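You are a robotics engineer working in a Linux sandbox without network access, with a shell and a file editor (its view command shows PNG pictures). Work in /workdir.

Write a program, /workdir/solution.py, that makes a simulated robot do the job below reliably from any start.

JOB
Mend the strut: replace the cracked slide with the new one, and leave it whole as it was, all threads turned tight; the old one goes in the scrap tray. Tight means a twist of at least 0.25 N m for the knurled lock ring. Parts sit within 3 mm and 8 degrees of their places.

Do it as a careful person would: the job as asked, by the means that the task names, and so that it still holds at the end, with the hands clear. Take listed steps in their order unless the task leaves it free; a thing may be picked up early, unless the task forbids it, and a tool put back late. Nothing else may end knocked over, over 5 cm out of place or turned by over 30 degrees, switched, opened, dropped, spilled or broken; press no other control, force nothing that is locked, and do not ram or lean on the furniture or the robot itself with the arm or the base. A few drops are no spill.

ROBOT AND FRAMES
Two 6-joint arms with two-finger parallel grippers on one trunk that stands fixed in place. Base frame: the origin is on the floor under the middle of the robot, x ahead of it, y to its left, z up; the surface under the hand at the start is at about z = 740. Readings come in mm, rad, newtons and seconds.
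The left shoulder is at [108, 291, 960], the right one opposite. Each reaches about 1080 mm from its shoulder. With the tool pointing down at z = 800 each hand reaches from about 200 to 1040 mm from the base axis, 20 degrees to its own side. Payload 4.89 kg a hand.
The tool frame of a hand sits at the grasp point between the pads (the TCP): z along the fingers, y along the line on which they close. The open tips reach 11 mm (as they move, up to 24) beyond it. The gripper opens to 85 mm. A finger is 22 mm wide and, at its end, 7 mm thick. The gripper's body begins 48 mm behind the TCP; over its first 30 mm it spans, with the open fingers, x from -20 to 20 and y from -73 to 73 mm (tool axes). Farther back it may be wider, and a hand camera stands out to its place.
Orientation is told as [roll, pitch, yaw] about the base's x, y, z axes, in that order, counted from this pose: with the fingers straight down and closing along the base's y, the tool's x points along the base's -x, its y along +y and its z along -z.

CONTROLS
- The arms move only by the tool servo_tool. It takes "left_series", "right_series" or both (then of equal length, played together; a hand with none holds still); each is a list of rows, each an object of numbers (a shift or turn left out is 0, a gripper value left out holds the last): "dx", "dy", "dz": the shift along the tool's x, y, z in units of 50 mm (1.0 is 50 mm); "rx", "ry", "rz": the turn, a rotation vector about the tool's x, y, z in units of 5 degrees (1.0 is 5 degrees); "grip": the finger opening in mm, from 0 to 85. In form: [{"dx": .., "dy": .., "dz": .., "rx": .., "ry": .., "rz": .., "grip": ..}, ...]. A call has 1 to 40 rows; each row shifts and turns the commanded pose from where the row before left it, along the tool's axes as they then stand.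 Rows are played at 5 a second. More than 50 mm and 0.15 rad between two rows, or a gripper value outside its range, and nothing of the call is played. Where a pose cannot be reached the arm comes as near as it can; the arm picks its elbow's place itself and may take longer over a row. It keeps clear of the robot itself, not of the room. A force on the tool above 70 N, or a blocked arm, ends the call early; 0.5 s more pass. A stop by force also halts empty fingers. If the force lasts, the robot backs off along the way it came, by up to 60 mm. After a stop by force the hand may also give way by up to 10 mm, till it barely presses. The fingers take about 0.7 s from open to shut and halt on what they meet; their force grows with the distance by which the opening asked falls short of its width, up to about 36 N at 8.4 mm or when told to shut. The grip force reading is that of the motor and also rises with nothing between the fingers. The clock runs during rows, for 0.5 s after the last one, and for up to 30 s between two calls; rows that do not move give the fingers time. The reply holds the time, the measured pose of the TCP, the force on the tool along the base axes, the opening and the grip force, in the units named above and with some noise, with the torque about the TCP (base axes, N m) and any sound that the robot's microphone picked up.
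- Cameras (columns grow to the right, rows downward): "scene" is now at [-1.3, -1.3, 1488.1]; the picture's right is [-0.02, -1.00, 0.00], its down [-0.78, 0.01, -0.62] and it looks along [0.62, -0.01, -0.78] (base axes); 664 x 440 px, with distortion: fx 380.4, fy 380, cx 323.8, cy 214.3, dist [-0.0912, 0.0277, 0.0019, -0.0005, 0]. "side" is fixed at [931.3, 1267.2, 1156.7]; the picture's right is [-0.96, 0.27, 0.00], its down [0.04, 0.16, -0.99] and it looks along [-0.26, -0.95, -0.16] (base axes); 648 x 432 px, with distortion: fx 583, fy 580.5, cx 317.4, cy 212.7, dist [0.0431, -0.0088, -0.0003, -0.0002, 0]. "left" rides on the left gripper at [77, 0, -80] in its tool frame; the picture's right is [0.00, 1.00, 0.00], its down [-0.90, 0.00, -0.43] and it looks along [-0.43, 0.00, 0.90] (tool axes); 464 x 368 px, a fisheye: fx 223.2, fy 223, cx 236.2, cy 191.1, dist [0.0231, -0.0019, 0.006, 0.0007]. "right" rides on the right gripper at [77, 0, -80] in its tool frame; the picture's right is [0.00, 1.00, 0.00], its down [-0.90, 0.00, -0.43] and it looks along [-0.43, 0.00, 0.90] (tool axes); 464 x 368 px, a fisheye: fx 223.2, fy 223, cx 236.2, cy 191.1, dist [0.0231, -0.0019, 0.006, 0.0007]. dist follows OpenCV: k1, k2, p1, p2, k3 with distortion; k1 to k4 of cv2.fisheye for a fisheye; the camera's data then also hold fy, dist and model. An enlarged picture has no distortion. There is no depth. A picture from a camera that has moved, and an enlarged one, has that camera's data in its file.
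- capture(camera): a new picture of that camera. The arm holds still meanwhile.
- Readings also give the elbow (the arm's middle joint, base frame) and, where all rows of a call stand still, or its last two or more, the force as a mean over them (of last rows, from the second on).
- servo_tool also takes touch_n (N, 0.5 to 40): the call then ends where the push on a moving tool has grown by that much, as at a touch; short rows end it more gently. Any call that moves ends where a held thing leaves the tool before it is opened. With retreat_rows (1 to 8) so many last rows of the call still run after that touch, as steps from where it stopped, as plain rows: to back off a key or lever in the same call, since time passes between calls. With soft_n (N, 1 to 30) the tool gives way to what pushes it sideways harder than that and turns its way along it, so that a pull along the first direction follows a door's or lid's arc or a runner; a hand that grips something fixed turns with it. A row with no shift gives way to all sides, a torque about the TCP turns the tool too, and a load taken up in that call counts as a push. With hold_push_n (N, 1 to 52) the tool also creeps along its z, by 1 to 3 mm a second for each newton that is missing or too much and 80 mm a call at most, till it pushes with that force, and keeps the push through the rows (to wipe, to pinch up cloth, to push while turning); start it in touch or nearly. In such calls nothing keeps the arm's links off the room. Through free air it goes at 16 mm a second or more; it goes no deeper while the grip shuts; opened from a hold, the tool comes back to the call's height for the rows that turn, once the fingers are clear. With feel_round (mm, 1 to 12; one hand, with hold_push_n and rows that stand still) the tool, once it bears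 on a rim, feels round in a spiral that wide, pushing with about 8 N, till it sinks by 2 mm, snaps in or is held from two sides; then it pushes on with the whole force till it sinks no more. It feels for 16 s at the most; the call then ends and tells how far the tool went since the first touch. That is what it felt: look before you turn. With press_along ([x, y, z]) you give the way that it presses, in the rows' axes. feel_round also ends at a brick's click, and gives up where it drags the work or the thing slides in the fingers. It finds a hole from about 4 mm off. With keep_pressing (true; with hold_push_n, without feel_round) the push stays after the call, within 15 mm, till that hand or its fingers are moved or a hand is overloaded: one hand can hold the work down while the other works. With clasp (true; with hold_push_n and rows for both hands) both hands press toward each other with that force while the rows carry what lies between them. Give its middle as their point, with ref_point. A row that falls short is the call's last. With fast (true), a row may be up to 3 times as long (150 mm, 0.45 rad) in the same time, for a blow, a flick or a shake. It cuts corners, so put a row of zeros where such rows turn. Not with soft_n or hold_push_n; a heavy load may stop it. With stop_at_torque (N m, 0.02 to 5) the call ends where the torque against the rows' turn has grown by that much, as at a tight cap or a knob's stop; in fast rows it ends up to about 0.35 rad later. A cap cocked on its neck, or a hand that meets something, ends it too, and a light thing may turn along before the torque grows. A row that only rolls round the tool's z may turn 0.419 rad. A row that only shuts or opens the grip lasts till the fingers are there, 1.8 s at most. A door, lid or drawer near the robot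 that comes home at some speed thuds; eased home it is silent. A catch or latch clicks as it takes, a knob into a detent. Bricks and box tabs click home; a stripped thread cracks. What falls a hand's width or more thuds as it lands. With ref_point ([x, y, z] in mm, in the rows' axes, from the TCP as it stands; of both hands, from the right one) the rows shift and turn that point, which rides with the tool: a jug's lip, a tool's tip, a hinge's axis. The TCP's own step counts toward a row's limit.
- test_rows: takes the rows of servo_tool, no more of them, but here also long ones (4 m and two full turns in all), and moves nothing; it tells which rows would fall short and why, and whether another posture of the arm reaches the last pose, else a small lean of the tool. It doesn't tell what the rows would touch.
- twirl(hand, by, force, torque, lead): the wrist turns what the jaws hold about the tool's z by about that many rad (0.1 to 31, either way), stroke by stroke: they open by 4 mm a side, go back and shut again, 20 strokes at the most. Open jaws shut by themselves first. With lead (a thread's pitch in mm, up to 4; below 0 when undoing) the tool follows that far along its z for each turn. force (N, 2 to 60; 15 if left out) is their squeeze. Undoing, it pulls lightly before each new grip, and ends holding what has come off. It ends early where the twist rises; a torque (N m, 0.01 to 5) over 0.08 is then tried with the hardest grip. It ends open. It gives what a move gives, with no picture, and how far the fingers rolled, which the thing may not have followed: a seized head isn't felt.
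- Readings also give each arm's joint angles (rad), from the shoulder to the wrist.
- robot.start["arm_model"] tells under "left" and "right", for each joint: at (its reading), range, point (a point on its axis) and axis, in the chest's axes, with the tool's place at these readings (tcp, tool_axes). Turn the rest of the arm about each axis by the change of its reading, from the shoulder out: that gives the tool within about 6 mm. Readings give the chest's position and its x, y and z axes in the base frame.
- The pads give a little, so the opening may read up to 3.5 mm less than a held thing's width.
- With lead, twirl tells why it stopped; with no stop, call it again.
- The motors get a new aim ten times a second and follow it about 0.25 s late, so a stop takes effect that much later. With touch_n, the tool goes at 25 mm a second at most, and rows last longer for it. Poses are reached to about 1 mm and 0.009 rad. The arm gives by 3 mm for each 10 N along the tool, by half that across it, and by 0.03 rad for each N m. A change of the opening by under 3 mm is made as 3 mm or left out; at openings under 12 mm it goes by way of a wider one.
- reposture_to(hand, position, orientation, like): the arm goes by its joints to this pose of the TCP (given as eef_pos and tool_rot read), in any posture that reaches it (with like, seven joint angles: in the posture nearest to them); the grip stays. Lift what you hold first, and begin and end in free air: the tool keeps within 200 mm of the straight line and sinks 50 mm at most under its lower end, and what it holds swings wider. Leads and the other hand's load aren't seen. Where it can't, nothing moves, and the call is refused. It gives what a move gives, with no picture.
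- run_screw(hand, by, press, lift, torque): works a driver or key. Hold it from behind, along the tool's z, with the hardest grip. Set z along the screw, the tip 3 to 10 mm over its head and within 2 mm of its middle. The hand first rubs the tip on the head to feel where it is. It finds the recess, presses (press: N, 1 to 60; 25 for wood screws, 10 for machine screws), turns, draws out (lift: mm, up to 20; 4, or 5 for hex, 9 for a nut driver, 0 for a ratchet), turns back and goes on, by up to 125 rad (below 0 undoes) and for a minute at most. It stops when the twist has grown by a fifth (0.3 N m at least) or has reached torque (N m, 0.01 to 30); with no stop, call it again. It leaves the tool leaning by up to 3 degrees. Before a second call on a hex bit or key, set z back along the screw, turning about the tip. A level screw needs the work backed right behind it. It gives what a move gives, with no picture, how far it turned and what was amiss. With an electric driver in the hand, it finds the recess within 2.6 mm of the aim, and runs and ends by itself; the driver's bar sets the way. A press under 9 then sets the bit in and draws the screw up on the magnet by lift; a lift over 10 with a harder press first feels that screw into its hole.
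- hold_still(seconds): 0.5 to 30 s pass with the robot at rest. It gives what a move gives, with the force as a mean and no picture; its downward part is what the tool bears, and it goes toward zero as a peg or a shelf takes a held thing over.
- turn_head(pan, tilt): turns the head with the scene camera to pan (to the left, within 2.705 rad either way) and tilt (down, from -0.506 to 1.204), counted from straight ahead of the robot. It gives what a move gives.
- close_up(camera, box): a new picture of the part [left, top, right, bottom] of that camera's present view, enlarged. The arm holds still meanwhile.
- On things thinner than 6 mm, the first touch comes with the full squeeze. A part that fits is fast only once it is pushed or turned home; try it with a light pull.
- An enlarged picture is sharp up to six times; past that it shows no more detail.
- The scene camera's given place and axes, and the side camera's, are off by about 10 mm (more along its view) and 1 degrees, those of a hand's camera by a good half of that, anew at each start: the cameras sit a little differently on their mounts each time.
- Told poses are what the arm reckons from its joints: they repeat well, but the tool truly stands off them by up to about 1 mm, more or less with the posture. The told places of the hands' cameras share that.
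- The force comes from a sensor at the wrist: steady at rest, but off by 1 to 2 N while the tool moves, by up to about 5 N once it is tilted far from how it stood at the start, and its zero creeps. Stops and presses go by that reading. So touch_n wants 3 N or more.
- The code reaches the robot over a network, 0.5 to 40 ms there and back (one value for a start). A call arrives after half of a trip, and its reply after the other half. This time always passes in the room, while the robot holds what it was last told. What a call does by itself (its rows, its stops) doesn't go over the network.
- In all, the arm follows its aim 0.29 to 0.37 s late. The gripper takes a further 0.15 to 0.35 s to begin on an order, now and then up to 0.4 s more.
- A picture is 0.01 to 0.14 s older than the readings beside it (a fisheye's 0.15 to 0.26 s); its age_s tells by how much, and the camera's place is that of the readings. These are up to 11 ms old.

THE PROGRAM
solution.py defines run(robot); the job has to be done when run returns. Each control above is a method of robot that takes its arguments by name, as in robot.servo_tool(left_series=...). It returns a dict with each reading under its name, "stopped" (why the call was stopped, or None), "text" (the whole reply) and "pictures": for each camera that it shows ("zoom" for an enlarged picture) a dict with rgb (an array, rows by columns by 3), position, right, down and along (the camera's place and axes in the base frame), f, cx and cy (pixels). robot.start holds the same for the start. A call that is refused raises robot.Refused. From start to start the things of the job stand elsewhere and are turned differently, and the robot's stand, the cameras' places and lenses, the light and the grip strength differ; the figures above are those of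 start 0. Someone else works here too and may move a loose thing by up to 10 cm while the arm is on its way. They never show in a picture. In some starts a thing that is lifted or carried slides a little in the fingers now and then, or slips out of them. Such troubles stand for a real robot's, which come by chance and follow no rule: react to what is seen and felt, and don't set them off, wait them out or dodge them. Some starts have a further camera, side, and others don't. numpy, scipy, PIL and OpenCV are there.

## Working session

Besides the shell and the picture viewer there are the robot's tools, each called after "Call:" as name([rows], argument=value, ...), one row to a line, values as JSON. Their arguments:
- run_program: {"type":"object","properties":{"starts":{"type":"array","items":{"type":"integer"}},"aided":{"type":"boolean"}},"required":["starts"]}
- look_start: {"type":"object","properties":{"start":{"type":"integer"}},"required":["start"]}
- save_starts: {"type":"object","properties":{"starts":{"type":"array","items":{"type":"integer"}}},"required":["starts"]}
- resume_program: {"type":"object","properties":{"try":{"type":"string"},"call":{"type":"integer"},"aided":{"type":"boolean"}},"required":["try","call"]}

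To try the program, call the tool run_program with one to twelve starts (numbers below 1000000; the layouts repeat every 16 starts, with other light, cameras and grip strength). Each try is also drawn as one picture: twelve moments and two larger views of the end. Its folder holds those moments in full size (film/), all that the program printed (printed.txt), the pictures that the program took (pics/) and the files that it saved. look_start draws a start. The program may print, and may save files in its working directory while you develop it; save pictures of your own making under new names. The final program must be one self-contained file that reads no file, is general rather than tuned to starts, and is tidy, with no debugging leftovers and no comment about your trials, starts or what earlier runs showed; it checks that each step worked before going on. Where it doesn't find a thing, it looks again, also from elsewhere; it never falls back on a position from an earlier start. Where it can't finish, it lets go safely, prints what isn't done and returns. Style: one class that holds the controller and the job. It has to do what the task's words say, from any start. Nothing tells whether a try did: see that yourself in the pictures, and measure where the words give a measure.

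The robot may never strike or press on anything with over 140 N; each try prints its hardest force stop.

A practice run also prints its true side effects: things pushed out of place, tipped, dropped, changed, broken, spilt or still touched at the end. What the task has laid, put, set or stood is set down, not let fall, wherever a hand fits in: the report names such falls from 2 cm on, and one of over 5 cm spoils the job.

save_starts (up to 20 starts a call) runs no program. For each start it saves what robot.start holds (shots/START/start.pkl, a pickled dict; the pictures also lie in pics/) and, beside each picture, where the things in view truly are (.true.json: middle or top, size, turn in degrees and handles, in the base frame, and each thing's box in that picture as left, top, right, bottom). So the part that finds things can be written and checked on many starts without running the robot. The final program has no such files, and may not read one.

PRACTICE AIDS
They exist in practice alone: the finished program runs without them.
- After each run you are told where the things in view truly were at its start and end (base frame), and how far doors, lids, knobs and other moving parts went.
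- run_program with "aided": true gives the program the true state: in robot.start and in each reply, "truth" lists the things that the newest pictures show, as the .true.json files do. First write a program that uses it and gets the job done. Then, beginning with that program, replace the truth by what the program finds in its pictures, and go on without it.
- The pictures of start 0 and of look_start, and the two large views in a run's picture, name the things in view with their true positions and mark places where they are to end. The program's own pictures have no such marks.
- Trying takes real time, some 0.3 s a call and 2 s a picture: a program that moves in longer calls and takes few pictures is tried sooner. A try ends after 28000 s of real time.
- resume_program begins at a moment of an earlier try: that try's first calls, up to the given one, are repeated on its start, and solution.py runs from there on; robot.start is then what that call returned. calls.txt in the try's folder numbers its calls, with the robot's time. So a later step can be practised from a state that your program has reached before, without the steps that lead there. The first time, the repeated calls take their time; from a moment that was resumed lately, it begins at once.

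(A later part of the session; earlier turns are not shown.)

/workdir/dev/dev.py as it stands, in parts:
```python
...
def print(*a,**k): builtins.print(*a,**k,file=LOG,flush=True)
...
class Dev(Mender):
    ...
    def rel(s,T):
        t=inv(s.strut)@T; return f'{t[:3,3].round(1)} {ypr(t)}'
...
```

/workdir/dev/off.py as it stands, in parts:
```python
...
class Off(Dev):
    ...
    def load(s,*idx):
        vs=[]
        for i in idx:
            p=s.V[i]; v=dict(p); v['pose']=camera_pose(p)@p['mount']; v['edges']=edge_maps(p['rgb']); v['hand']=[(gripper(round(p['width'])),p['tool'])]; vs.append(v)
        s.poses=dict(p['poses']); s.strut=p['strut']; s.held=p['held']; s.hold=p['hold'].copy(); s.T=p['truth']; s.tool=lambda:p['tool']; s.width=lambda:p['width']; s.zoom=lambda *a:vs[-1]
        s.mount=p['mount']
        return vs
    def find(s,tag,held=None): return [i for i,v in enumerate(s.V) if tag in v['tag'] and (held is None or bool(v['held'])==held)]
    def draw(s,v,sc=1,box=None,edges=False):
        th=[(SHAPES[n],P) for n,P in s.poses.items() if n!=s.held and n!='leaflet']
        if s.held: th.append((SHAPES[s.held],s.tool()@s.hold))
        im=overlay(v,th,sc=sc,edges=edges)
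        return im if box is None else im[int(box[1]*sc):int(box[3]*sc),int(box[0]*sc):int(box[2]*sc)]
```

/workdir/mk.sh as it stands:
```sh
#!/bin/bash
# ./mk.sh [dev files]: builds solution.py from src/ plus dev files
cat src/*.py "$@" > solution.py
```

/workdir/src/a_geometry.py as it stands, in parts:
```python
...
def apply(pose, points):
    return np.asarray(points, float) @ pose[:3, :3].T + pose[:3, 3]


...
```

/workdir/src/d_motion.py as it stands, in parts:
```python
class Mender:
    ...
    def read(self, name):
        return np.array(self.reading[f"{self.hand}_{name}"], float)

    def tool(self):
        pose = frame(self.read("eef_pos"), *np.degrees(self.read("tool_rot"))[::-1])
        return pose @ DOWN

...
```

```bash
cd /workdir; cat runs/029_start10/log.txt | grep -v "inhand.*d 0.0\|f11 short 9" | sed 's/\[ */[/g; s/  */ /g' | cut -c1-170 | awk '/^== 3[0-9][0-9]s/{p=1} p' | head -120
```

```text
== 305s remove tube
 loose tube 0.57 [28.8 -0.3 67.5] [0.2 -0.3 0.1] err [-0.9 -0.4 0.1] 0 tilt 0
 loose tube 0.57 [28.8 -0.3 67.5] [0.2 -0.3 0.1] err [-0.9 -0.4 0.1] 0 tilt 0
331.7 ease f3 short 3.0: p [116.5 92.9 26.3] [0.2 20.2 0.1] F [0.2 -0.1 -0.1] Mz -0.01 w 21.6 
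== 335s scrap old slide
 post old slide 0.70 [0.3 -0.6 52. ] [-0.2 0.1 0.2] err [0.4 -1.1 0.1] -0 tilt 0
371.9 ease f3 short 4.2: p [-274.8 115.9 34.5] [-0.2 25. -0.1] F [0.5 -1. 1. ] Mz -0.07 w 19.2 
 loose old slide 0.73 [-314.2 115.5 4.6] [-0.3 0.2 0. ] err [1.1 -0.7 0.3] -0 tilt 0
== 382s install new slide
 loose new slide 0.39 [251.4 140. -0.3] [25.1 0.4 -0.1] err [60.5 -12.8 -0.3] -3 tilt 0
396.1 ease f6 short 11.0: p [248.3 137.8 45.2] [25.1 -11.7 0.3] F [-1.1 -0.3 -0.5] Mz -0.02 w 47.5 
new slide: something is in the way at the new slide
396.1 RECOVER held None: p [248.3 137.8 45.2] [25.1 -11.7 0.3] F [-1.1 -0.3 -0.5] Mz -0.02 w 47.5 
== 401s install new slide
 loose new slide 0.02 [237.5 130. -0.5] [23.8 0.3 -0.1] err [48.7 -27.1 -0.4] -13 tilt 0
 loose new slide 0.64 [190.6 154.3 -0.1] [36.6 0.6 0.8] err [0.5 -0.3 -0.1] -0 tilt 0
 loose new slide 0.43 [190.7 154.1 0.2] [17.7 0.7 0.1] err [2.5 -4.3 0.2] -19 tilt 0
 loose new slide 0.20 [184.9 164.3 17.2] [30.5 8.8 89.1] err [2.8 -4.4 0.5] -7 tilt 0
 loose new slide 0.20 [229.9 158.1 16. ] [-145.9 10. 89.5] err [8.9 0.3 -1.1] 177 tilt 0
 loose new slide 0.17 [197.2 142.2 16. ] [24.7 8.6 -90.2] err [1.9 -1.2 -1. ] -12 tilt 0
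 loose new slide 0.21 [214. 178.1 17.4] [-141.5 12. -89.7] err [11.5 -4.6 -0.3] -179 tilt 0
 loose new slide 0.66 [190.9 154.2 0.8] [36.5 0.4 0.2] err [0.6 -0.3 0.8] -1 tilt 0
451.8 ease f3 short 4.3: p [176.5 150.1 35.9] [-25.3 0.2 0.1] F [-1. -0.2 0.1] Mz 0.0 w 33.6 
 loose new slide 0.70 [177. 149.7 0.1] [1.7 0.2 -0.2] err [0.3 -0.5 0.2] 1 tilt 0
477.9 ease f3 short 4.4: p [177.6 149.5 35.4] [0.1 -0.7 -0.4] F [-0.9 0.1 0.4] Mz 0.0 w 32.4 
 loose new slide 0.72 [177.8 148.9 -0.1] [0.3 0.3 -0.3] err [1.2 -0.6 -0.1] 0 tilt 0
503.0 ease f3 short 3.8: p [176.7 149.7 34.8] [-0.2 0. -0.4] F [-0.4 -0.7 0.3] Mz 0.0 w 32.4 
 loose new slide 0.70 [176.9 149.2 -0.4] [0.2 0.2 -0.1] err [1.3 -0.4 -0.3] 0 tilt 0
 inhand new slide kept 0.73 [-0.1 -1. -0. -0. 0.2 0.2] slid 0.73 [-0.1 -1. 0. -0.1 0.2 0.2] d -0.01
529.2 ease f3 short 3.4: p [177.2 150.1 34.9] [-0.1 -0.4 0.3] F [-0.6 -0.4 0.2] Mz 0.0 w 32.4 
 loose new slide 0.70 [176.6 149.6 0.2] [0.5 0.2 -0.2] err [1. -0.9 0.3] 0 tilt 0
555.1 ease f3 short 4.3: p [176.7 149.7 35.7] [0.1 -0.4 -0.2] F [-0.2 0.4 0.6] Mz -0.01 w 32.4 
 loose new slide 0.71 [177.5 149.1 -0.2] [0.6 0.2 -0.2] err [0.9 -0.4 -0.2] 1 tilt 0
 inhand new slide kept 0.73 [0.1 -0.6 0.1 -0. 0.1 0. ] slid 0.72 [0. -0.7 0.1 -0.1 0.1 -0. ] d -0.01
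580.4 ease f3 short 3.8: p [177.5 150.4 34.8] [0.1 -0.2 0.2] F [-0.5 -0.5 -0.6] Mz 0.0 w 32.4 
 loose new slide 0.73 [177.6 150. -0.3] [0.6 0.3 -0.3] err [1. -0.4 -0.2] 1 tilt 0
606.5 ease f3 short 3.9: p [177.1 149.7 34.8] [-0.5 -0.2 -0.1] F [-0.7 0.1 0.3] Mz 0.01 w 32.4 
new slide: the new slide can't be brought into a good grasp
610.0 RECOVER held None: p [177.2 149.7 94.8] [0.1 -0.2 -0.1] F [-0.9 0.3 -0.1] Mz -0.03 w 46.3 
== 614s install new slide
 loose new slide 0.69 [177.1 149. 0.4] [0.7 0.2 -0.1] err [0.4 -0.4 0.5] 1 tilt 0
637.2 ease f3 short 4.4: p [177.1 149.8 35.7] [-0.3 -0.2 -0.1] F [-1.1 -0.2 -0.4] Mz 0.0 w 32.4 
 loose new slide 0.70 [177.6 149.2 -0.4] [0.3 0.4 -0.2] err [1. -0.3 -0.3] 0 tilt 0
662.6 ease f3 short 4.0: p [176. 150.8 34.5] [0.2 0.3 0. ] F [-0.5 -0.1 0. ] Mz -0.01 w 32.4 
 loose new slide 0.71 [176.8 150.3 0. ] [0.4 0.2 -0.2] err [1.1 -0.2 0.1] 0 tilt 0
687.9 ease f3 short 4.2: p [176.9 150.1 34.7] [0.6 -0.4 0.4] F [-1. -0.4 0.2] Mz 0.0 w 32.4 
 loose new slide 0.66 [177.1 149.4 0.3] [0.6 0.3 -0.2] err [1.4 -1. 0.3] 1 tilt 0
713.7 ease f3 short 4.1: p [177. 150. 35.5] [0.1 -0.2 -0.1] F [0.3 -0.2 0.3] Mz 0.01 w 32.4 
 loose new slide 0.70 [177.8 149.5 -0.4] [0.8 0.3 -0.1] err [1.2 0.1 -0.4] 1 tilt 0
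 inhand new slide kept 0.74 [0.1 -0.7 -0.1 -0.1 0.1 0.2] slid 0.73 [0.4 -0.7 -0.4 -0.1 0.3 0.2] d -0.01
739.4 ease f3 short 3.8: p [176.4 149.9 34.5] [0.2 -0.2 0. ] F [-0.5 -0.4 -0.5] Mz 0.0 w 32.4 
 loose new slide 0.71 [176.6 149.4 -0.1] [0.5 0.2 -0.2] err [1. -1.1 0. ] 0 tilt 0
761.6 ease f6 short 11.4: p [177.4 150.5 52.8] [-0.1 -0.5 0.2] F [-0.8 -0.5 2.3] Mz -0.02 w 33.6 
 inhand new slide kept 0.03 [0.1 -0. 0. -0. -0. 0. ] slid 0.19 [19.7 -0.9 9.3 -0. 19.7 0.2] d 0.16
new slide: the new slide is not seen where it should be in the hand
764.8 RECOVER held new slide: p [177.2 149.8 69.6] [-0.1 0.2 0.3] F [-1.2 -0.4 -0.5] Mz 0.0 w 33.6 
 inhand new slide kept 0.02 [0.2 -0. 0.1 -0. -0. 0. ] slid 0.21 [13.7 -0.2 0.1 -0. 37.6 0. ] d 0.19
new slide: the new slide is not seen where it should be in the hand
768.0 RECOVER held new slide: p [177.3 149.8 69.6] [-0.1 0. 0.3] F [-1.1 -0.7 -0.3] Mz 0.0 w 33.6 
 inhand new slide kept 0.03 [0.1 -0. 0. -0. -0. 0. ] slid 0.16 [16.1 -0.6 8.8 -0. 23.8 0.2] d 0.13
new slide: the new slide is not seen where it should be in the hand
771.1 RECOVER held new slide: p [176.7 149.8 70.3] [-0.1 -0.4 0.3] F [0. 0.1 0.4] Mz 0.0 w 33.6 
 inhand new slide kept 0.02 [0.1 -0. 0. -0. -0. 0. ] slid 0.21 [20.2 -0.7 8.9 -0. 21.8 0.2] d 0.19
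new slide: the new slide is not seen where it should be in the hand
774.2 RECOVER held new slide: p [176.7 149.7 70.3] [-0.1 -0.4 0.3] F [0.2 -0. 0.5] Mz -0.01 w 33.6 
 inhand new slide kept 0.02 [0.1 -0.1 0. -0. -0. 0. ] slid 0.21 [20.2 -0.7 9. -0. 21.7 0.2] d 0.19
new slide: the new slide is not seen where it should be in the hand
Traceback (most recent call last):
 File "solution.py", line 1722, in guarded
 try: f()
 ~^^
 File "solution.py", line 1612, in work
 self.mend()
 ~~~~~~~~~^^
 File "solution.py", line 1621, in mend
 self.attempt(*step)
 ~~~~~~~~~~~~^^^^^^^
 File "solution.py", line 1704, in attempt
 try: return super().attempt(step,name)
 ~~~~~~~~~~~~~~~^^^^^^^^^^^
 File "solution.py", line 1599, in attempt
 raise RuntimeError(f"no way to go on with the {name}")
RuntimeError: no way to go on with the new slide

cpu 42.399516516999995 t 777.4
```

```bash
cd /workdir; awk '$2>380 && $2<403' runs/029_start10/calls.txt; cat dev/off.py dev/t11.py dev/sub.py; cat dev/x6.py
```

```text
192 382.1 s servo_tool
193 382.2 s capture
194 384.2 s servo_tool
195 389.5 s servo_tool
196 389.6 s close_up
197 391.4 s servo_tool
198 391.4 s close_up
199 392.9 s servo_tool
200 395.0 s servo_tool
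201 396.1 s servo_tool
202 397.2 s servo_tool
203 398.5 s servo_tool
204 400.6 s servo_tool
205 402.4 s servo_tool
import sys,glob,pickle,json
exec(''.join(open(f).read() for f in sorted(glob.glob('/workdir/src/*.py')))+open('/workdir/dev/dev.py').read())
src=open('/workdir/dev/vt.py').read(); exec(src[src.index('def overlay'):src.index("exec(open('/workdir/src/c_models")])
class Off(Dev):
    def __init__(s,run):
        s.V=pickle.load(open(f'/workdir/runs/{run}/views.pkl','rb')); s.views=[]
    def load(s,*idx):
        vs=[]
        for i in idx:
            p=s.V[i]; v=dict(p); v['pose']=camera_pose(p)@p['mount']; v['edges']=edge_maps(p['rgb']); v['hand']=[(gripper(round(p['width'])),p['tool'])]; vs.append(v)
        s.poses=dict(p['poses']); s.strut=p['strut']; s.held=p['held']; s.hold=p['hold'].copy(); s.T=p['truth']; s.tool=lambda:p['tool']; s.width=lambda:p['width']; s.zoom=lambda *a:vs[-1]
        s.mount=p['mount']
        return vs
    def find(s,tag,held=None): return [i for i,v in enumerate(s.V) if tag in v['tag'] and (held is None or bool(v['held'])==held)]
    def draw(s,v,sc=1,box=None,edges=False):
        th=[(SHAPES[n],P) for n,P in s.poses.items() if n!=s.held and n!='leaflet']
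        if s.held: th.append((SHAPES[s.held],s.tool()@s.hold))
        im=overlay(v,th,sc=sc,edges=edges)
        return im if box is None else im[int(box[1]*sc):int(box[3]*sc),int(box[0]*sc):int(box[2]*sc)]
exec(open('dev/off.py').read())
class Sim(Mender):
    """planning only"""
    def __init__(s,run,step,k=0):
        S=pickle.load(open(f'/workdir/runs/{run}/states.pkl','rb')); d=dict([x for x in S if x['step']==step][k]); d.pop('t'); d.pop('step')
        s.held=None; s.hold=np.eye(4); s.fast=set(); s.__dict__.update(d); s.reading={'chest position':[0,0,960]}; s.w=85
    def width(s): return s.w
    def tool(s): return s.aim
    rel=Dev.rel
if __name__=='__main__' and len(sys.argv)==1:
    m=Sim('023_start3','install spacer')
    n='ring'; g=m.grasp_for(n,m.seat(n)); m.aim=frame(40*UP)@m.poses[n]@g.pose; m.held=n; m.hold=inv(g.pose); m.w=36
    goal=frame(UP*(POST_TOP+18-118))@m.seat(n)@g.pose
    st=m.stage(goal); print(m.rel(st@DOWN),m.rel(m.aim@DOWN))
    load=(SHAPES[n],m.hold)
    for dz in (0,30,60,100,150):
        print(dz,[m.clear(frame(dz*UP)@m.aim,36,mg,load=load) for mg in (-3,1,10,20)],[m.clear(frame(dz*UP)@st,36,mg,load=load) for mg in (-3,1,10,20)])
    print(m.route(st) is None); m.aim=st; print(m.route(goal) is None)
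    for mg in (1,5,10,15,20): print(mg,m.clear(goal,36,mg,load=load))
import glob
def sub(old,new,count=1):
    hits=[f for f in sorted(glob.glob('/workdir/src/*.py')) if old in open(f).read()]
    assert len(hits)==1,(old[:60],hits)
    s=open(hits[0]).read(); assert count==0 or s.count(old)==count,(old[:60],s.count(old))
    open(hits[0],'w').write(s.replace(old,new))
def redef(name,new):
    """replace a whole def (method or function) by new text"""
    import re
    for f in sorted(glob.glob('/workdir/src/*.py')):
        L=open(f).read().split('\n')
        for i,l in enumerate(L):
            m=re.match(r'( *)def '+name+r'\(',l)
            if m and len(m[1])==len(new.lstrip('\n'))-len(new.lstrip()) or (m and not new.strip()):
                j=i+1
                while j<len(L) and (not L[j].strip() or len(L[j])-len(L[j].lstrip())>len(m[1])): j+=1
                k=j
                while not L[k-1].strip(): k-=1
                L[i:(k if new.strip() else j)]=new.strip('\n').split('\n') if new.strip() else []
                open(f,'w').write('\n'.join(L)); return
    raise KeyError(name)
def run(robot):
    m=Dev(robot); m.restore(BLOB); m.use('right'); builtins.print(robot.start['text'][:700])
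    def f():
        m.held='new slide'; m.held_width=32.4; m.hold=inv(PARTS['new slide'].loose[0].pose)
        m.recover(); m.mend()
    guarded(m,f)
```

```bash
cd /workdir; cat > dev/x7.py <<'E'
def run(robot):
    builtins.print(robot.start['text'][:1500])
E
./mk.sh dev/dev.py dev/x7.py
cat > /tmp/a.py <<'E'
exec(open('/workdir/dev/off.py').read())
o=Off('029_start10'); idx=o.find('install new slide')[:2]; print(idx)
vs=o.load(*idx)
ims=[cv2.resize(o.draw(v),(600,600)) for v in vs]
cv2.imwrite('/workdir/view/a.png',np.hstack(ims)[...,::-1])
print({n:o.rel(p) for n,p in o.poses.items()})
E
python3 /tmp/a.py
```

```text
[41, 42]
{'stand': '[-0.  0.  0.] [ 0.  0. -0.]', 'leaflet': '[  -1.2 -108.9   -0.1] [4.2 0.  0. ]', 'old slide': '[-314.2  115.5    4.6] [-0.3  0.2  0. ]', 'tube': '[49.9 91.9 14.1] [0.2 0.6 2. ]', 'pin': '[10.  90.   7.5] [ 0.  0. -0.]', 'spacer': '[-92.  100.    0.1] [ 0.  0. -0.]', 'collar': '[120.  152.    0.1] [ 0.  0. -0.]', 'cap': '[-62. 160.  -0.] [ 0.  0. -0.]', 'tray': '[-300.6  117.1    0.3] [160.8  -0.1  -0. ]', 'new slide': '[250.8 136.4  -0.3] [26.6  0.2  0.2]', 'ring': '[-34.5 101.5  18.6] [19.5  0.  88.8]'}
```

Call:
resume_program(try="029_start10", call=201, aided=true)

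```text
start 10: the program ran to its end; ended at 396 s after 0 calls; force stops 0; side effects: leg jaw is still touched; picture: runs/032_start10/film.png
truly, at the start (base frame, mm): new slide middle [943.0, -52.0, 755.0], turned -153.0 degrees; brace tube middle [804.0, -195.0, 808.0], turned -180.0 degrees; brace pin middle [710.0, -184.0, 808.0], turned -180.0 degrees; spacer sleeve middle [680.0, -195.0, 833.0], turned -180.0 degrees; strap collar middle [670.0, -195.0, 851.0], turned -180.0 degrees; knurled lock ring middle [680.0, -195.0, 866.0], turned -180.0 degrees; eye cap middle [680.0, -195.0, 907.0], turned -180.0 degrees; cracked slide middle [694.0, -195.0, 807.0], turned -180.0 degrees; scrap tray top [381.0, -78.0, 744.0], turned 161.0 degrees; strut leaflet middle [684.0, -398.0, 873.0], turned -176.0 degrees; set screw box middle [390.0, -470.0, 762.0], turned 177.0 degrees
truly, at the end (base frame, mm): new slide middle [884.0, -36.0, 755.0], turned -151.0 degrees; brace tube middle [825.0, -82.0, 753.0], turned 178.0 degrees; brace pin middle [691.0, -94.0, 747.0], turned 180.0 degrees; spacer sleeve middle [588.0, -96.0, 751.0], turned 180.0 degrees; strap collar middle [791.0, -44.0, 747.0], turned -180.0 degrees; knurled lock ring middle [648.0, -101.0, 758.0], turned 19.0 degrees; eye cap middle [618.0, -36.0, 767.0], turned -180.0 degrees; cracked slide middle [379.0, -79.0, 759.0], turned 180.0 degrees; scrap tray top [381.0, -78.0, 744.0], turned 161.0 degrees; piping strip middle [1250.0, -94.0, 762.0], turned -180.0 degrees; piping strip middle [1294.0, -93.0, 762.0], turned -180.0 degrees; piping strip middle [1250.0, -266.0, 762.0], turned -180.0 degrees; strut leaflet middle [684.0, -398.0, 873.0], turned -176.0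 degrees; piping strip middle [1294.0, -265.0, 762.0], turned -180.0 degrees
t: 396.1
left_eef_pos: [345.5, 450.1, 1250.1]
left_tool_rot: [0.0, 0.0, 0.002]
left_ft_force: [-0.4, 0.7, -0.3]
left_mean force: [-0.41, 0.61, -0.03]
left_ft_torque: [-0.12, -0.08, 0.01]
left_gripper_width: 85.2
left_grip_force: 0.1
left_joint angles: [-0.592, -0.501, 0.0, 1.653, 1.152, 1.571, -0.59]
left_elbow: [-105.9, 299.9, 1333.0]
right_eef_pos: [929.0, -57.8, 785.3]
right_tool_rot: [0.005, -0.204, 0.438]
right_ft_force: [-1.1, -0.3, -0.5]
right_mean force: [-1.19, -0.47, -0.28]
right_ft_torque: [0.03, -0.17, -0.02]
right_gripper_width: 47.5
right_grip_force: 0.1
right_joint angles: [0.241, 1.25, 0.0, 0.559, 2.005, 1.527, -0.194]
right_elbow: [449.9, -317.0, 1093.9]
right joints allow a turn about the tool's z of: [3.142, -2.793]
chest position: [0.0, 0.1, 960.2]
chest axes: [[1.0, 0.0, 0.0], [0.0, 1.0, 0.0], [0.0, 0.0, 1.0]]
head pan, tilt: [-0.225, 0.915]
```

View /workdir/view/a.png

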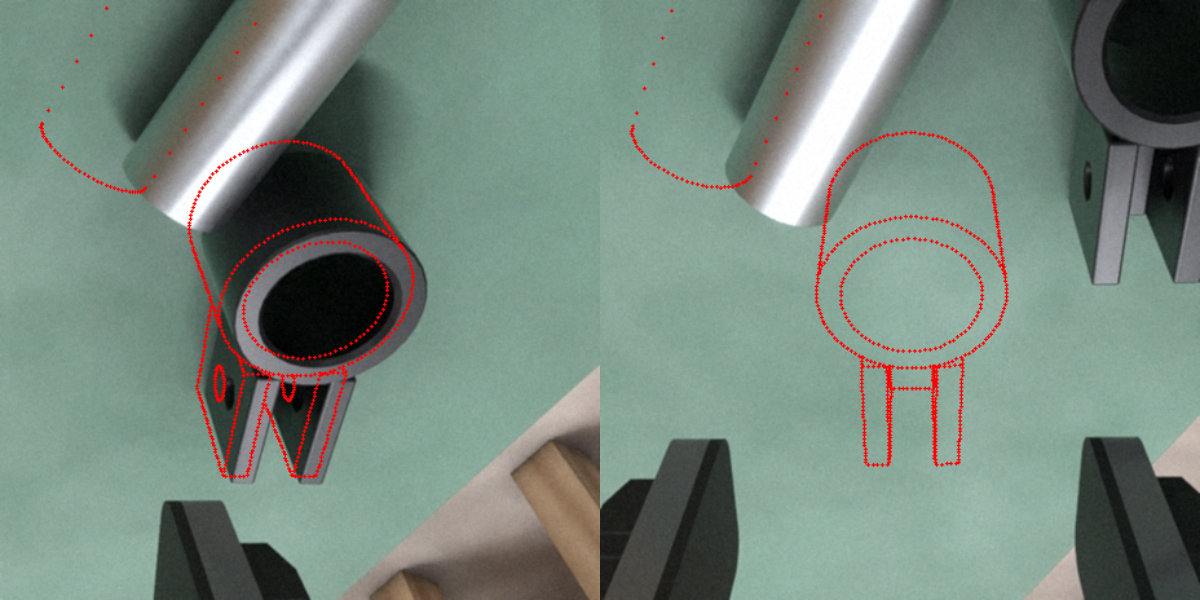

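```bash
cd /workdir; awk '$2>738 && $2<766' runs/029_start10/calls.txt; awk '$2>450 && $2<456' runs/029_start10/calls.txt;  awk '$2>604 && $2<612' runs/029_start10/calls.txt; ls runs/030_start10 runs/031_start10; cat runs/031_start10/printed.txt; cat runs/030_start10/printed.txt
```

```text
433 738.3 s servo_tool
434 739.4 s servo_tool
435 740.7 s servo_tool
436 742.9 s servo_tool
437 744.2 s servo_tool
438 745.9 s servo_tool
439 745.9 s close_up
440 747.7 s servo_tool
441 747.8 s close_up
442 749.2 s servo_tool
443 751.6 s servo_tool
444 752.7 s servo_tool
445 754.0 s servo_tool
446 755.9 s servo_tool
447 757.5 s servo_tool
448 757.5 s close_up
449 758.9 s servo_tool
450 760.4 s servo_tool
451 761.6 s servo_tool
452 763.3 s servo_tool
453 764.8 s servo_tool
454 764.9 s close_up
232 450.6 s servo_tool
233 451.8 s servo_tool
234 453.1 s servo_tool
235 455.2 s servo_tool
340 605.4 s servo_tool
341 606.5 s servo_tool
342 607.9 s servo_tool
343 610.0 s servo_tool
344 611.1 s servo_tool
runs/030_start10:
calls.txt
film
film.png
log.txt
pics
printed.txt
solution.py
states.pkl
views.pkl

runs/031_start10:
calls.txt
film
film.png
printed.txt
solution.py
right joints allow a turn about the tool's z of: [2.618, -3.316]
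chest position: [-0.1, 0.1, 960.2]
chest axes: [[1.0, 0.0, 0.0001], [0.0, 1.0, 0.0], [-0.0001, 0.0, 1.0]]
head pan, tilt: [-0.225, 0.915]
stops so far: 1, the hardest at 92 N
None
t: 761.6
left_eef_pos: [345.1, 450.4, 1250.1]
left_tool_rot: [0.0, 0.0, 0.002]
left_ft_force: [-0.7, -0.3, -0.4]
left_mean force: [-0.92, -0.22, -0.37]
left_ft_torque: [0.04, -0.12, -0.01]
left_gripper_width: 85.2
left_grip_force: 0.1
left_joint angles: [-0.593, -0.503, 0.0, 1.653, 1.152, 1.571, -0.592]
left_elbow: [-105.9, 299.9, 1333.0]
right_eef_pos: [858.2, -45.0, 793.0]
right_tool_rot: [0.004, -0.009, -0.001]
right_ft_force: [-0.8, -0.5, 2.3]
right_mean force: [-0.73, -0.27, 2.39]
right_ft_torque: [0.06, -0.05, -0.02]
right_gripper_width: 33.6
right_grip_force: 0.0
right_joint angles: [0.286, 1.159, 0.0, 0.658, 1.826, 1.571, 0.288]
right_elbow: [431.9, -303.0, 1129.9]
right joints allow
```

Call:
resume_program(try="029_start10", call=450, aided=true)

```text
start 10: the program ran to its end; ended at 761 s after 0 calls; force stops 0; side effects: leg jaw is still touched; picture: runs/033_start10/film.png
truly, at the start (base frame, mm): new slide middle [943.0, -52.0, 755.0], turned -153.0 degrees; brace tube middle [804.0, -195.0, 808.0], turned -180.0 degrees; brace pin middle [710.0, -184.0, 808.0], turned -180.0 degrees; spacer sleeve middle [680.0, -195.0, 833.0], turned -180.0 degrees; strap collar middle [670.0, -195.0, 851.0], turned -180.0 degrees; knurled lock ring middle [680.0, -195.0, 866.0], turned -180.0 degrees; eye cap middle [680.0, -195.0, 907.0], turned -180.0 degrees; cracked slide middle [694.0, -195.0, 807.0], turned -180.0 degrees; scrap tray top [381.0, -78.0, 744.0], turned 161.0 degrees; strut leaflet middle [684.0, -398.0, 873.0], turned -176.0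 degrees; set screw box middle [390.0, -470.0, 762.0], turned 177.0 degrees
truly, at the end (base frame, mm): new slide middle [870.0, -45.0, 761.0], turned -180.0 degrees; brace tube middle [823.0, -131.0, 753.0], turned -180.0 degrees; brace pin middle [691.0, -94.0, 747.0], turned 180.0 degrees; spacer sleeve middle [588.0, -96.0, 751.0], turned 180.0 degrees; strap collar middle [791.0, -44.0, 747.0], turned -180.0 degrees; knurled lock ring middle [648.0, -101.0, 758.0], turned 19.0 degrees; eye cap middle [618.0, -36.0, 767.0], turned -180.0 degrees; cracked slide middle [379.0, -79.0, 759.0], turned 180.0 degrees; scrap tray top [381.0, -78.0, 744.0], turned 161.0 degrees; strut leaflet middle [684.0, -398.0, 873.0], turned -176.0 degrees; piping strip middle [1250.0, -94.0, 762.0], turned -180.0 degrees; piping strip middle [1294.0, -93.0, 762.0], turned -180.0 degrees
t: 760.8
left_eef_pos: [345.2, 450.4, 1250.1]
left_tool_rot: [0.0, 0.0, 0.002]
left_ft_force: [-1.0, 0.0, -0.6]
left_ft_torque: [0.0, -0.14, -0.01]
left_gripper_width: 85.2
left_grip_force: 0.1
left_joint angles: [-0.592, -0.503, 0.0, 1.653, 1.152, 1.571, -0.592]
left_elbow: [-106.1, 299.9, 1332.9]
right_eef_pos: [857.5, -45.6, 781.1]
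right_tool_rot: [0.007, -0.007, -0.002]
right_ft_force: [0.0, -0.6, -0.3]
right_ft_torque: [0.1, 0.01, 0.0]
right_gripper_width: 32.4
right_grip_force: 40.8
right_joint angles: [0.284, 1.166, 0.0, 0.675, 1.852, 1.566, 0.286]
right_elbow: [432.9, -302.8, 1127.0]
right joints allow a turn about the tool's z of: [2.618, -3.316]
chest position: [0.0, 0.1, 960.2]
chest axes: [[1.0, 0.0, 0.0], [0.0, 1.0, 0.0], [0.0, 0.0, 1.0]]
head pan, tilt: [-0.225, 0.915]
```

```bash
cd /workdir
cat runs/029_start4/log.txt | sed 's/\[ */[/g; s/  */ /g' | cut -c1-170 | awk '/^== .*install tube/{p=1} /^== .*install pin/{p=0} p' | head -90
```

```text
== 451s install tube
 loose tube 0.55 [31.1 89.1 15.5] [0.3 0.6 13.4] err [-0.1 -0.4 0.8] -1 tilt 12
 loose tube 0.57 [31. 88.3 14.8] [0.8 0.2 9.7] err [-0.2 -0.3 0.7] -0 tilt 12
 inhand tube kept 0.69 [0.9 0.6 0.5 3.4 -1.7 0.8] slid 0.73 [-0.7 0.4 4.2 2.1 0.5 0.4] d 0.04
 fork 0.5 [-0.4 -0.2 52. ] [-0.6 0. -0. ]
477.7 ease f4 short 26.4: p [119.9 -2.4 106.9] [-0.5 10.3 2.1] F [0.7 0.4 -1. ] Mz 0.02 w 22.0 
 inhand tube kept 0.72 [-0.1 0.1 0.1 0.6 -0.2 0.1] slid 0.70 [-0. -0.1 0. -1.3 0.6 -0.3] d -0.03
 fork 0.54 [-1.3 -1.3 52. ] [1.6 0. -0. ]
485.2 ease f4 short 27.6: p [120.2 1.6 107.4] [2.2 10.8 2.9] F [0.8 -0.2 -0.6] Mz -0.01 w 22.0 
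 inhand tube kept 0.73 [0.1 -0.1 0.2 -0.8 -0.6 -0.2] slid 0.71 [0.1 -0.2 0.6 -1.9 1. -0.5] d -0.02
 fork 0.55 [-1.3 -1.4 52. ] [1.8 0. -0. ]
492.5 ease f4 short 27.4: p [120.3 1.3 107.2] [2. 11.3 1.9] F [0.3 0.2 -0.9] Mz 0.01 w 22.0 
 inhand tube kept 0.74 [-0.1 -0.3 -0.1 0.1 -0. -0. ] slid 0.71 [0.7 -0.3 -1.9 -1.5 0.6 -0.4] d -0.03
 fork 0.51 [-2.2 -0.2 52. ] [-0.2 0. -0. ]
499.6 ease f4 short 28.2: p [120.1 -1. 107.3] [0.3 11.3 1.9] F [0.4 0.2 -1.2] Mz 0.02 w 22.0 
 inhand tube kept 0.75 [-0. 0.5 0.1 1.9 -0.4 0.8] slid 0.77 [0.3 0.2 -0.8 -0. -2.1 0.1] d 0.02
 fork 0.56 [-1.1 -1.2 52. ] [1.7 0. -0. ]
506.8 ease f4 short 27.4: p [120.4 2.1 107. ] [2.7 11.7 4.4] F [0.8 0.3 -1.8] Mz 0.01 w 22.0 
 inhand tube kept 0.74 [0.1 -0. 0.1 -0. -0.2 0.1] slid 0.73 [0.9 0. -1.7 0.2 -3.4 0.1] d -0.01
 fork 0.51 [-1.3 -1.2 52. ] [2.3 0. -0. ]
514.0 ease f4 short 27.1: p [120.2 0.6 107.3] [3.6 12.2 4. ] F [0.4 0.1 -1.3] Mz 0.04 w 22.0 
 inhand tube kept 0.79 [-0.1 -0.6 0.1 -8.2 -0.1 -2.3] slid 0.79 [-0.4 -0.4 1. -8.1 1.4 -2.2] d -0.00
 fork 0.53 [-1.7 -2.4 52. ] [3.3 0. -0. ]
521.3 ease f4 short 28.0: p [120.3 6.7 107.6] [2. 11.7 -4.6] F [0.4 0.1 -0.8] Mz 0.02 w 22.0 
 inhand tube kept 0.77 [-0.1 0.7 -0.1 2.7 0.1 0.8] slid 0.77 [0.6 0.7 -1.9 2. -3.4 0.7] d 0.01
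 fork 0.49 [-2.2 -1. 52. ] [1.1 0. -0.1]
528.4 ease f4 short 28.5: p [120.4 0.3 107. ] [0.7 12.1 -1.9] F [0.6 0.1 -1.4] Mz 0.02 w 22.0 
 inhand tube kept 0.80 [0. -0.2 0.1 -0.4 -0.5 -0.2] slid 0.81 [0.4 -0.2 -0.8 -0.5 -2.9 -0.3] d 0.01
 fork 0.5 [-3. 0. 52.] [-0.7 0. -0. ]
535.3 ease f4 short 29.2: p [120.6 -0.2 107.7] [-1.3 12.3 -2. ] F [0.5 0.7 -1.3] Mz 0.05 w 22.0 
 inhand tube kept 0.80 [-0. 0. -0.1 0. 0. 0. ] slid 0.80 [0.1 0. -0.5 -0. -0.8 -0. ] d 0.00
 fork 0.54 [-1.8 0.7 52. ] [-1.5 0. -0. ]
542.4 ease f4 short 28.3: p [120.7 -4.3 107.1] [-1.8 12.6 -2. ] F [0.6 0.5 -1.3] Mz 0.06 w 22.0 
tube: the tube does not go into the fork
543.4 RECOVER held tube: p [122.9 -4.3 107.5] [-2.3 12.7 -2. ] F [-0.8 0.6 -1.1] Mz 0.04 w 22.0 
 inhand tube kept 0.76 [0.2 -0.1 -0. -0.2 0.1 -0.4] slid 0.74 [2.8 -0.2 -4.9 1. -2.9 -0.1] d -0.02
== 558s install tube
 loose tube 0.48 [29.9 89.2 10.7] [0.3 0.7 15.1] err [-1.4 1.7 -4.1] 0 tilt 18
 loose tube 0.56 [30.5 88.2 15.4] [0.1 2.5 18.5] err [-0.9 0.5 -2.4] 0 tilt 18
 inhand tube kept 0.63 [0.1 0.7 0. 3.1 -0.5 1.1] slid 0.64 [-0.1 0.8 1.8 1.6 -4.8 0.7] d 0.01
 fork 0.58 [-0.9 -0.3 52. ] [-0.3 0. -0. ]
590.9 ease f3 short 5.4: p [95.6 2.4 87.6] [-2.1 15.5 -9.2] F [-0.4 0.4 -0.8] Mz 0.06 w 21.6 
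 loose tube 0.58 [29. -0.7 68. ] [0.2 -0.9 0.2] err [-0.3 0.6 0.7] 0 tilt 0
 loose tube 0.56 [28.9 -0.8 67.9] [0.2 -0.1 -0. ] err [-0.4 0.6 -0.6] 0 tilt 0
```

```bash
cd /workdir; cat > /tmp/a.py <<'E'
exec(open('/workdir/dev/off.py').read())
o=Off('029_start4'); idx=o.find('install tube',True); print(idx)
ims=[]
for i in idx[:3]+idx[-3:]:
    v=o.load(i)[0]; print(v['rgb'].shape, v['f'], apply(inv(o.tool()@o.hold),v['pose'][:3,3]))
    ims.append(cv2.resize(v['rgb'],(500,500)))
cv2.imwrite('/workdir/view/a.png',np.vstack([np.hstack(ims[:3]),np.hstack(ims[3:])])[...,::-1])
E
python3 /tmp/a.py
```

```text
[53, 54, 55, 56, 57, 58, 59, 60, 61, 62, 63, 68]
(464, 464, 3) 521.7 [ 19.33  -0.11 113.44]
(464, 464, 3) 543.8 [ 18.88  -4.81 117.16]
(464, 464, 3) 545.2 [ 19.15  -5.79 117.07]
(464, 464, 3) 553.7 [ 22.37   3.19 119.04]
(464, 464, 3) 553.7 [ 22.2    3.26 118.99]
(464, 464, 3) 528.7 [ 19.66  23.73 112.11]
```

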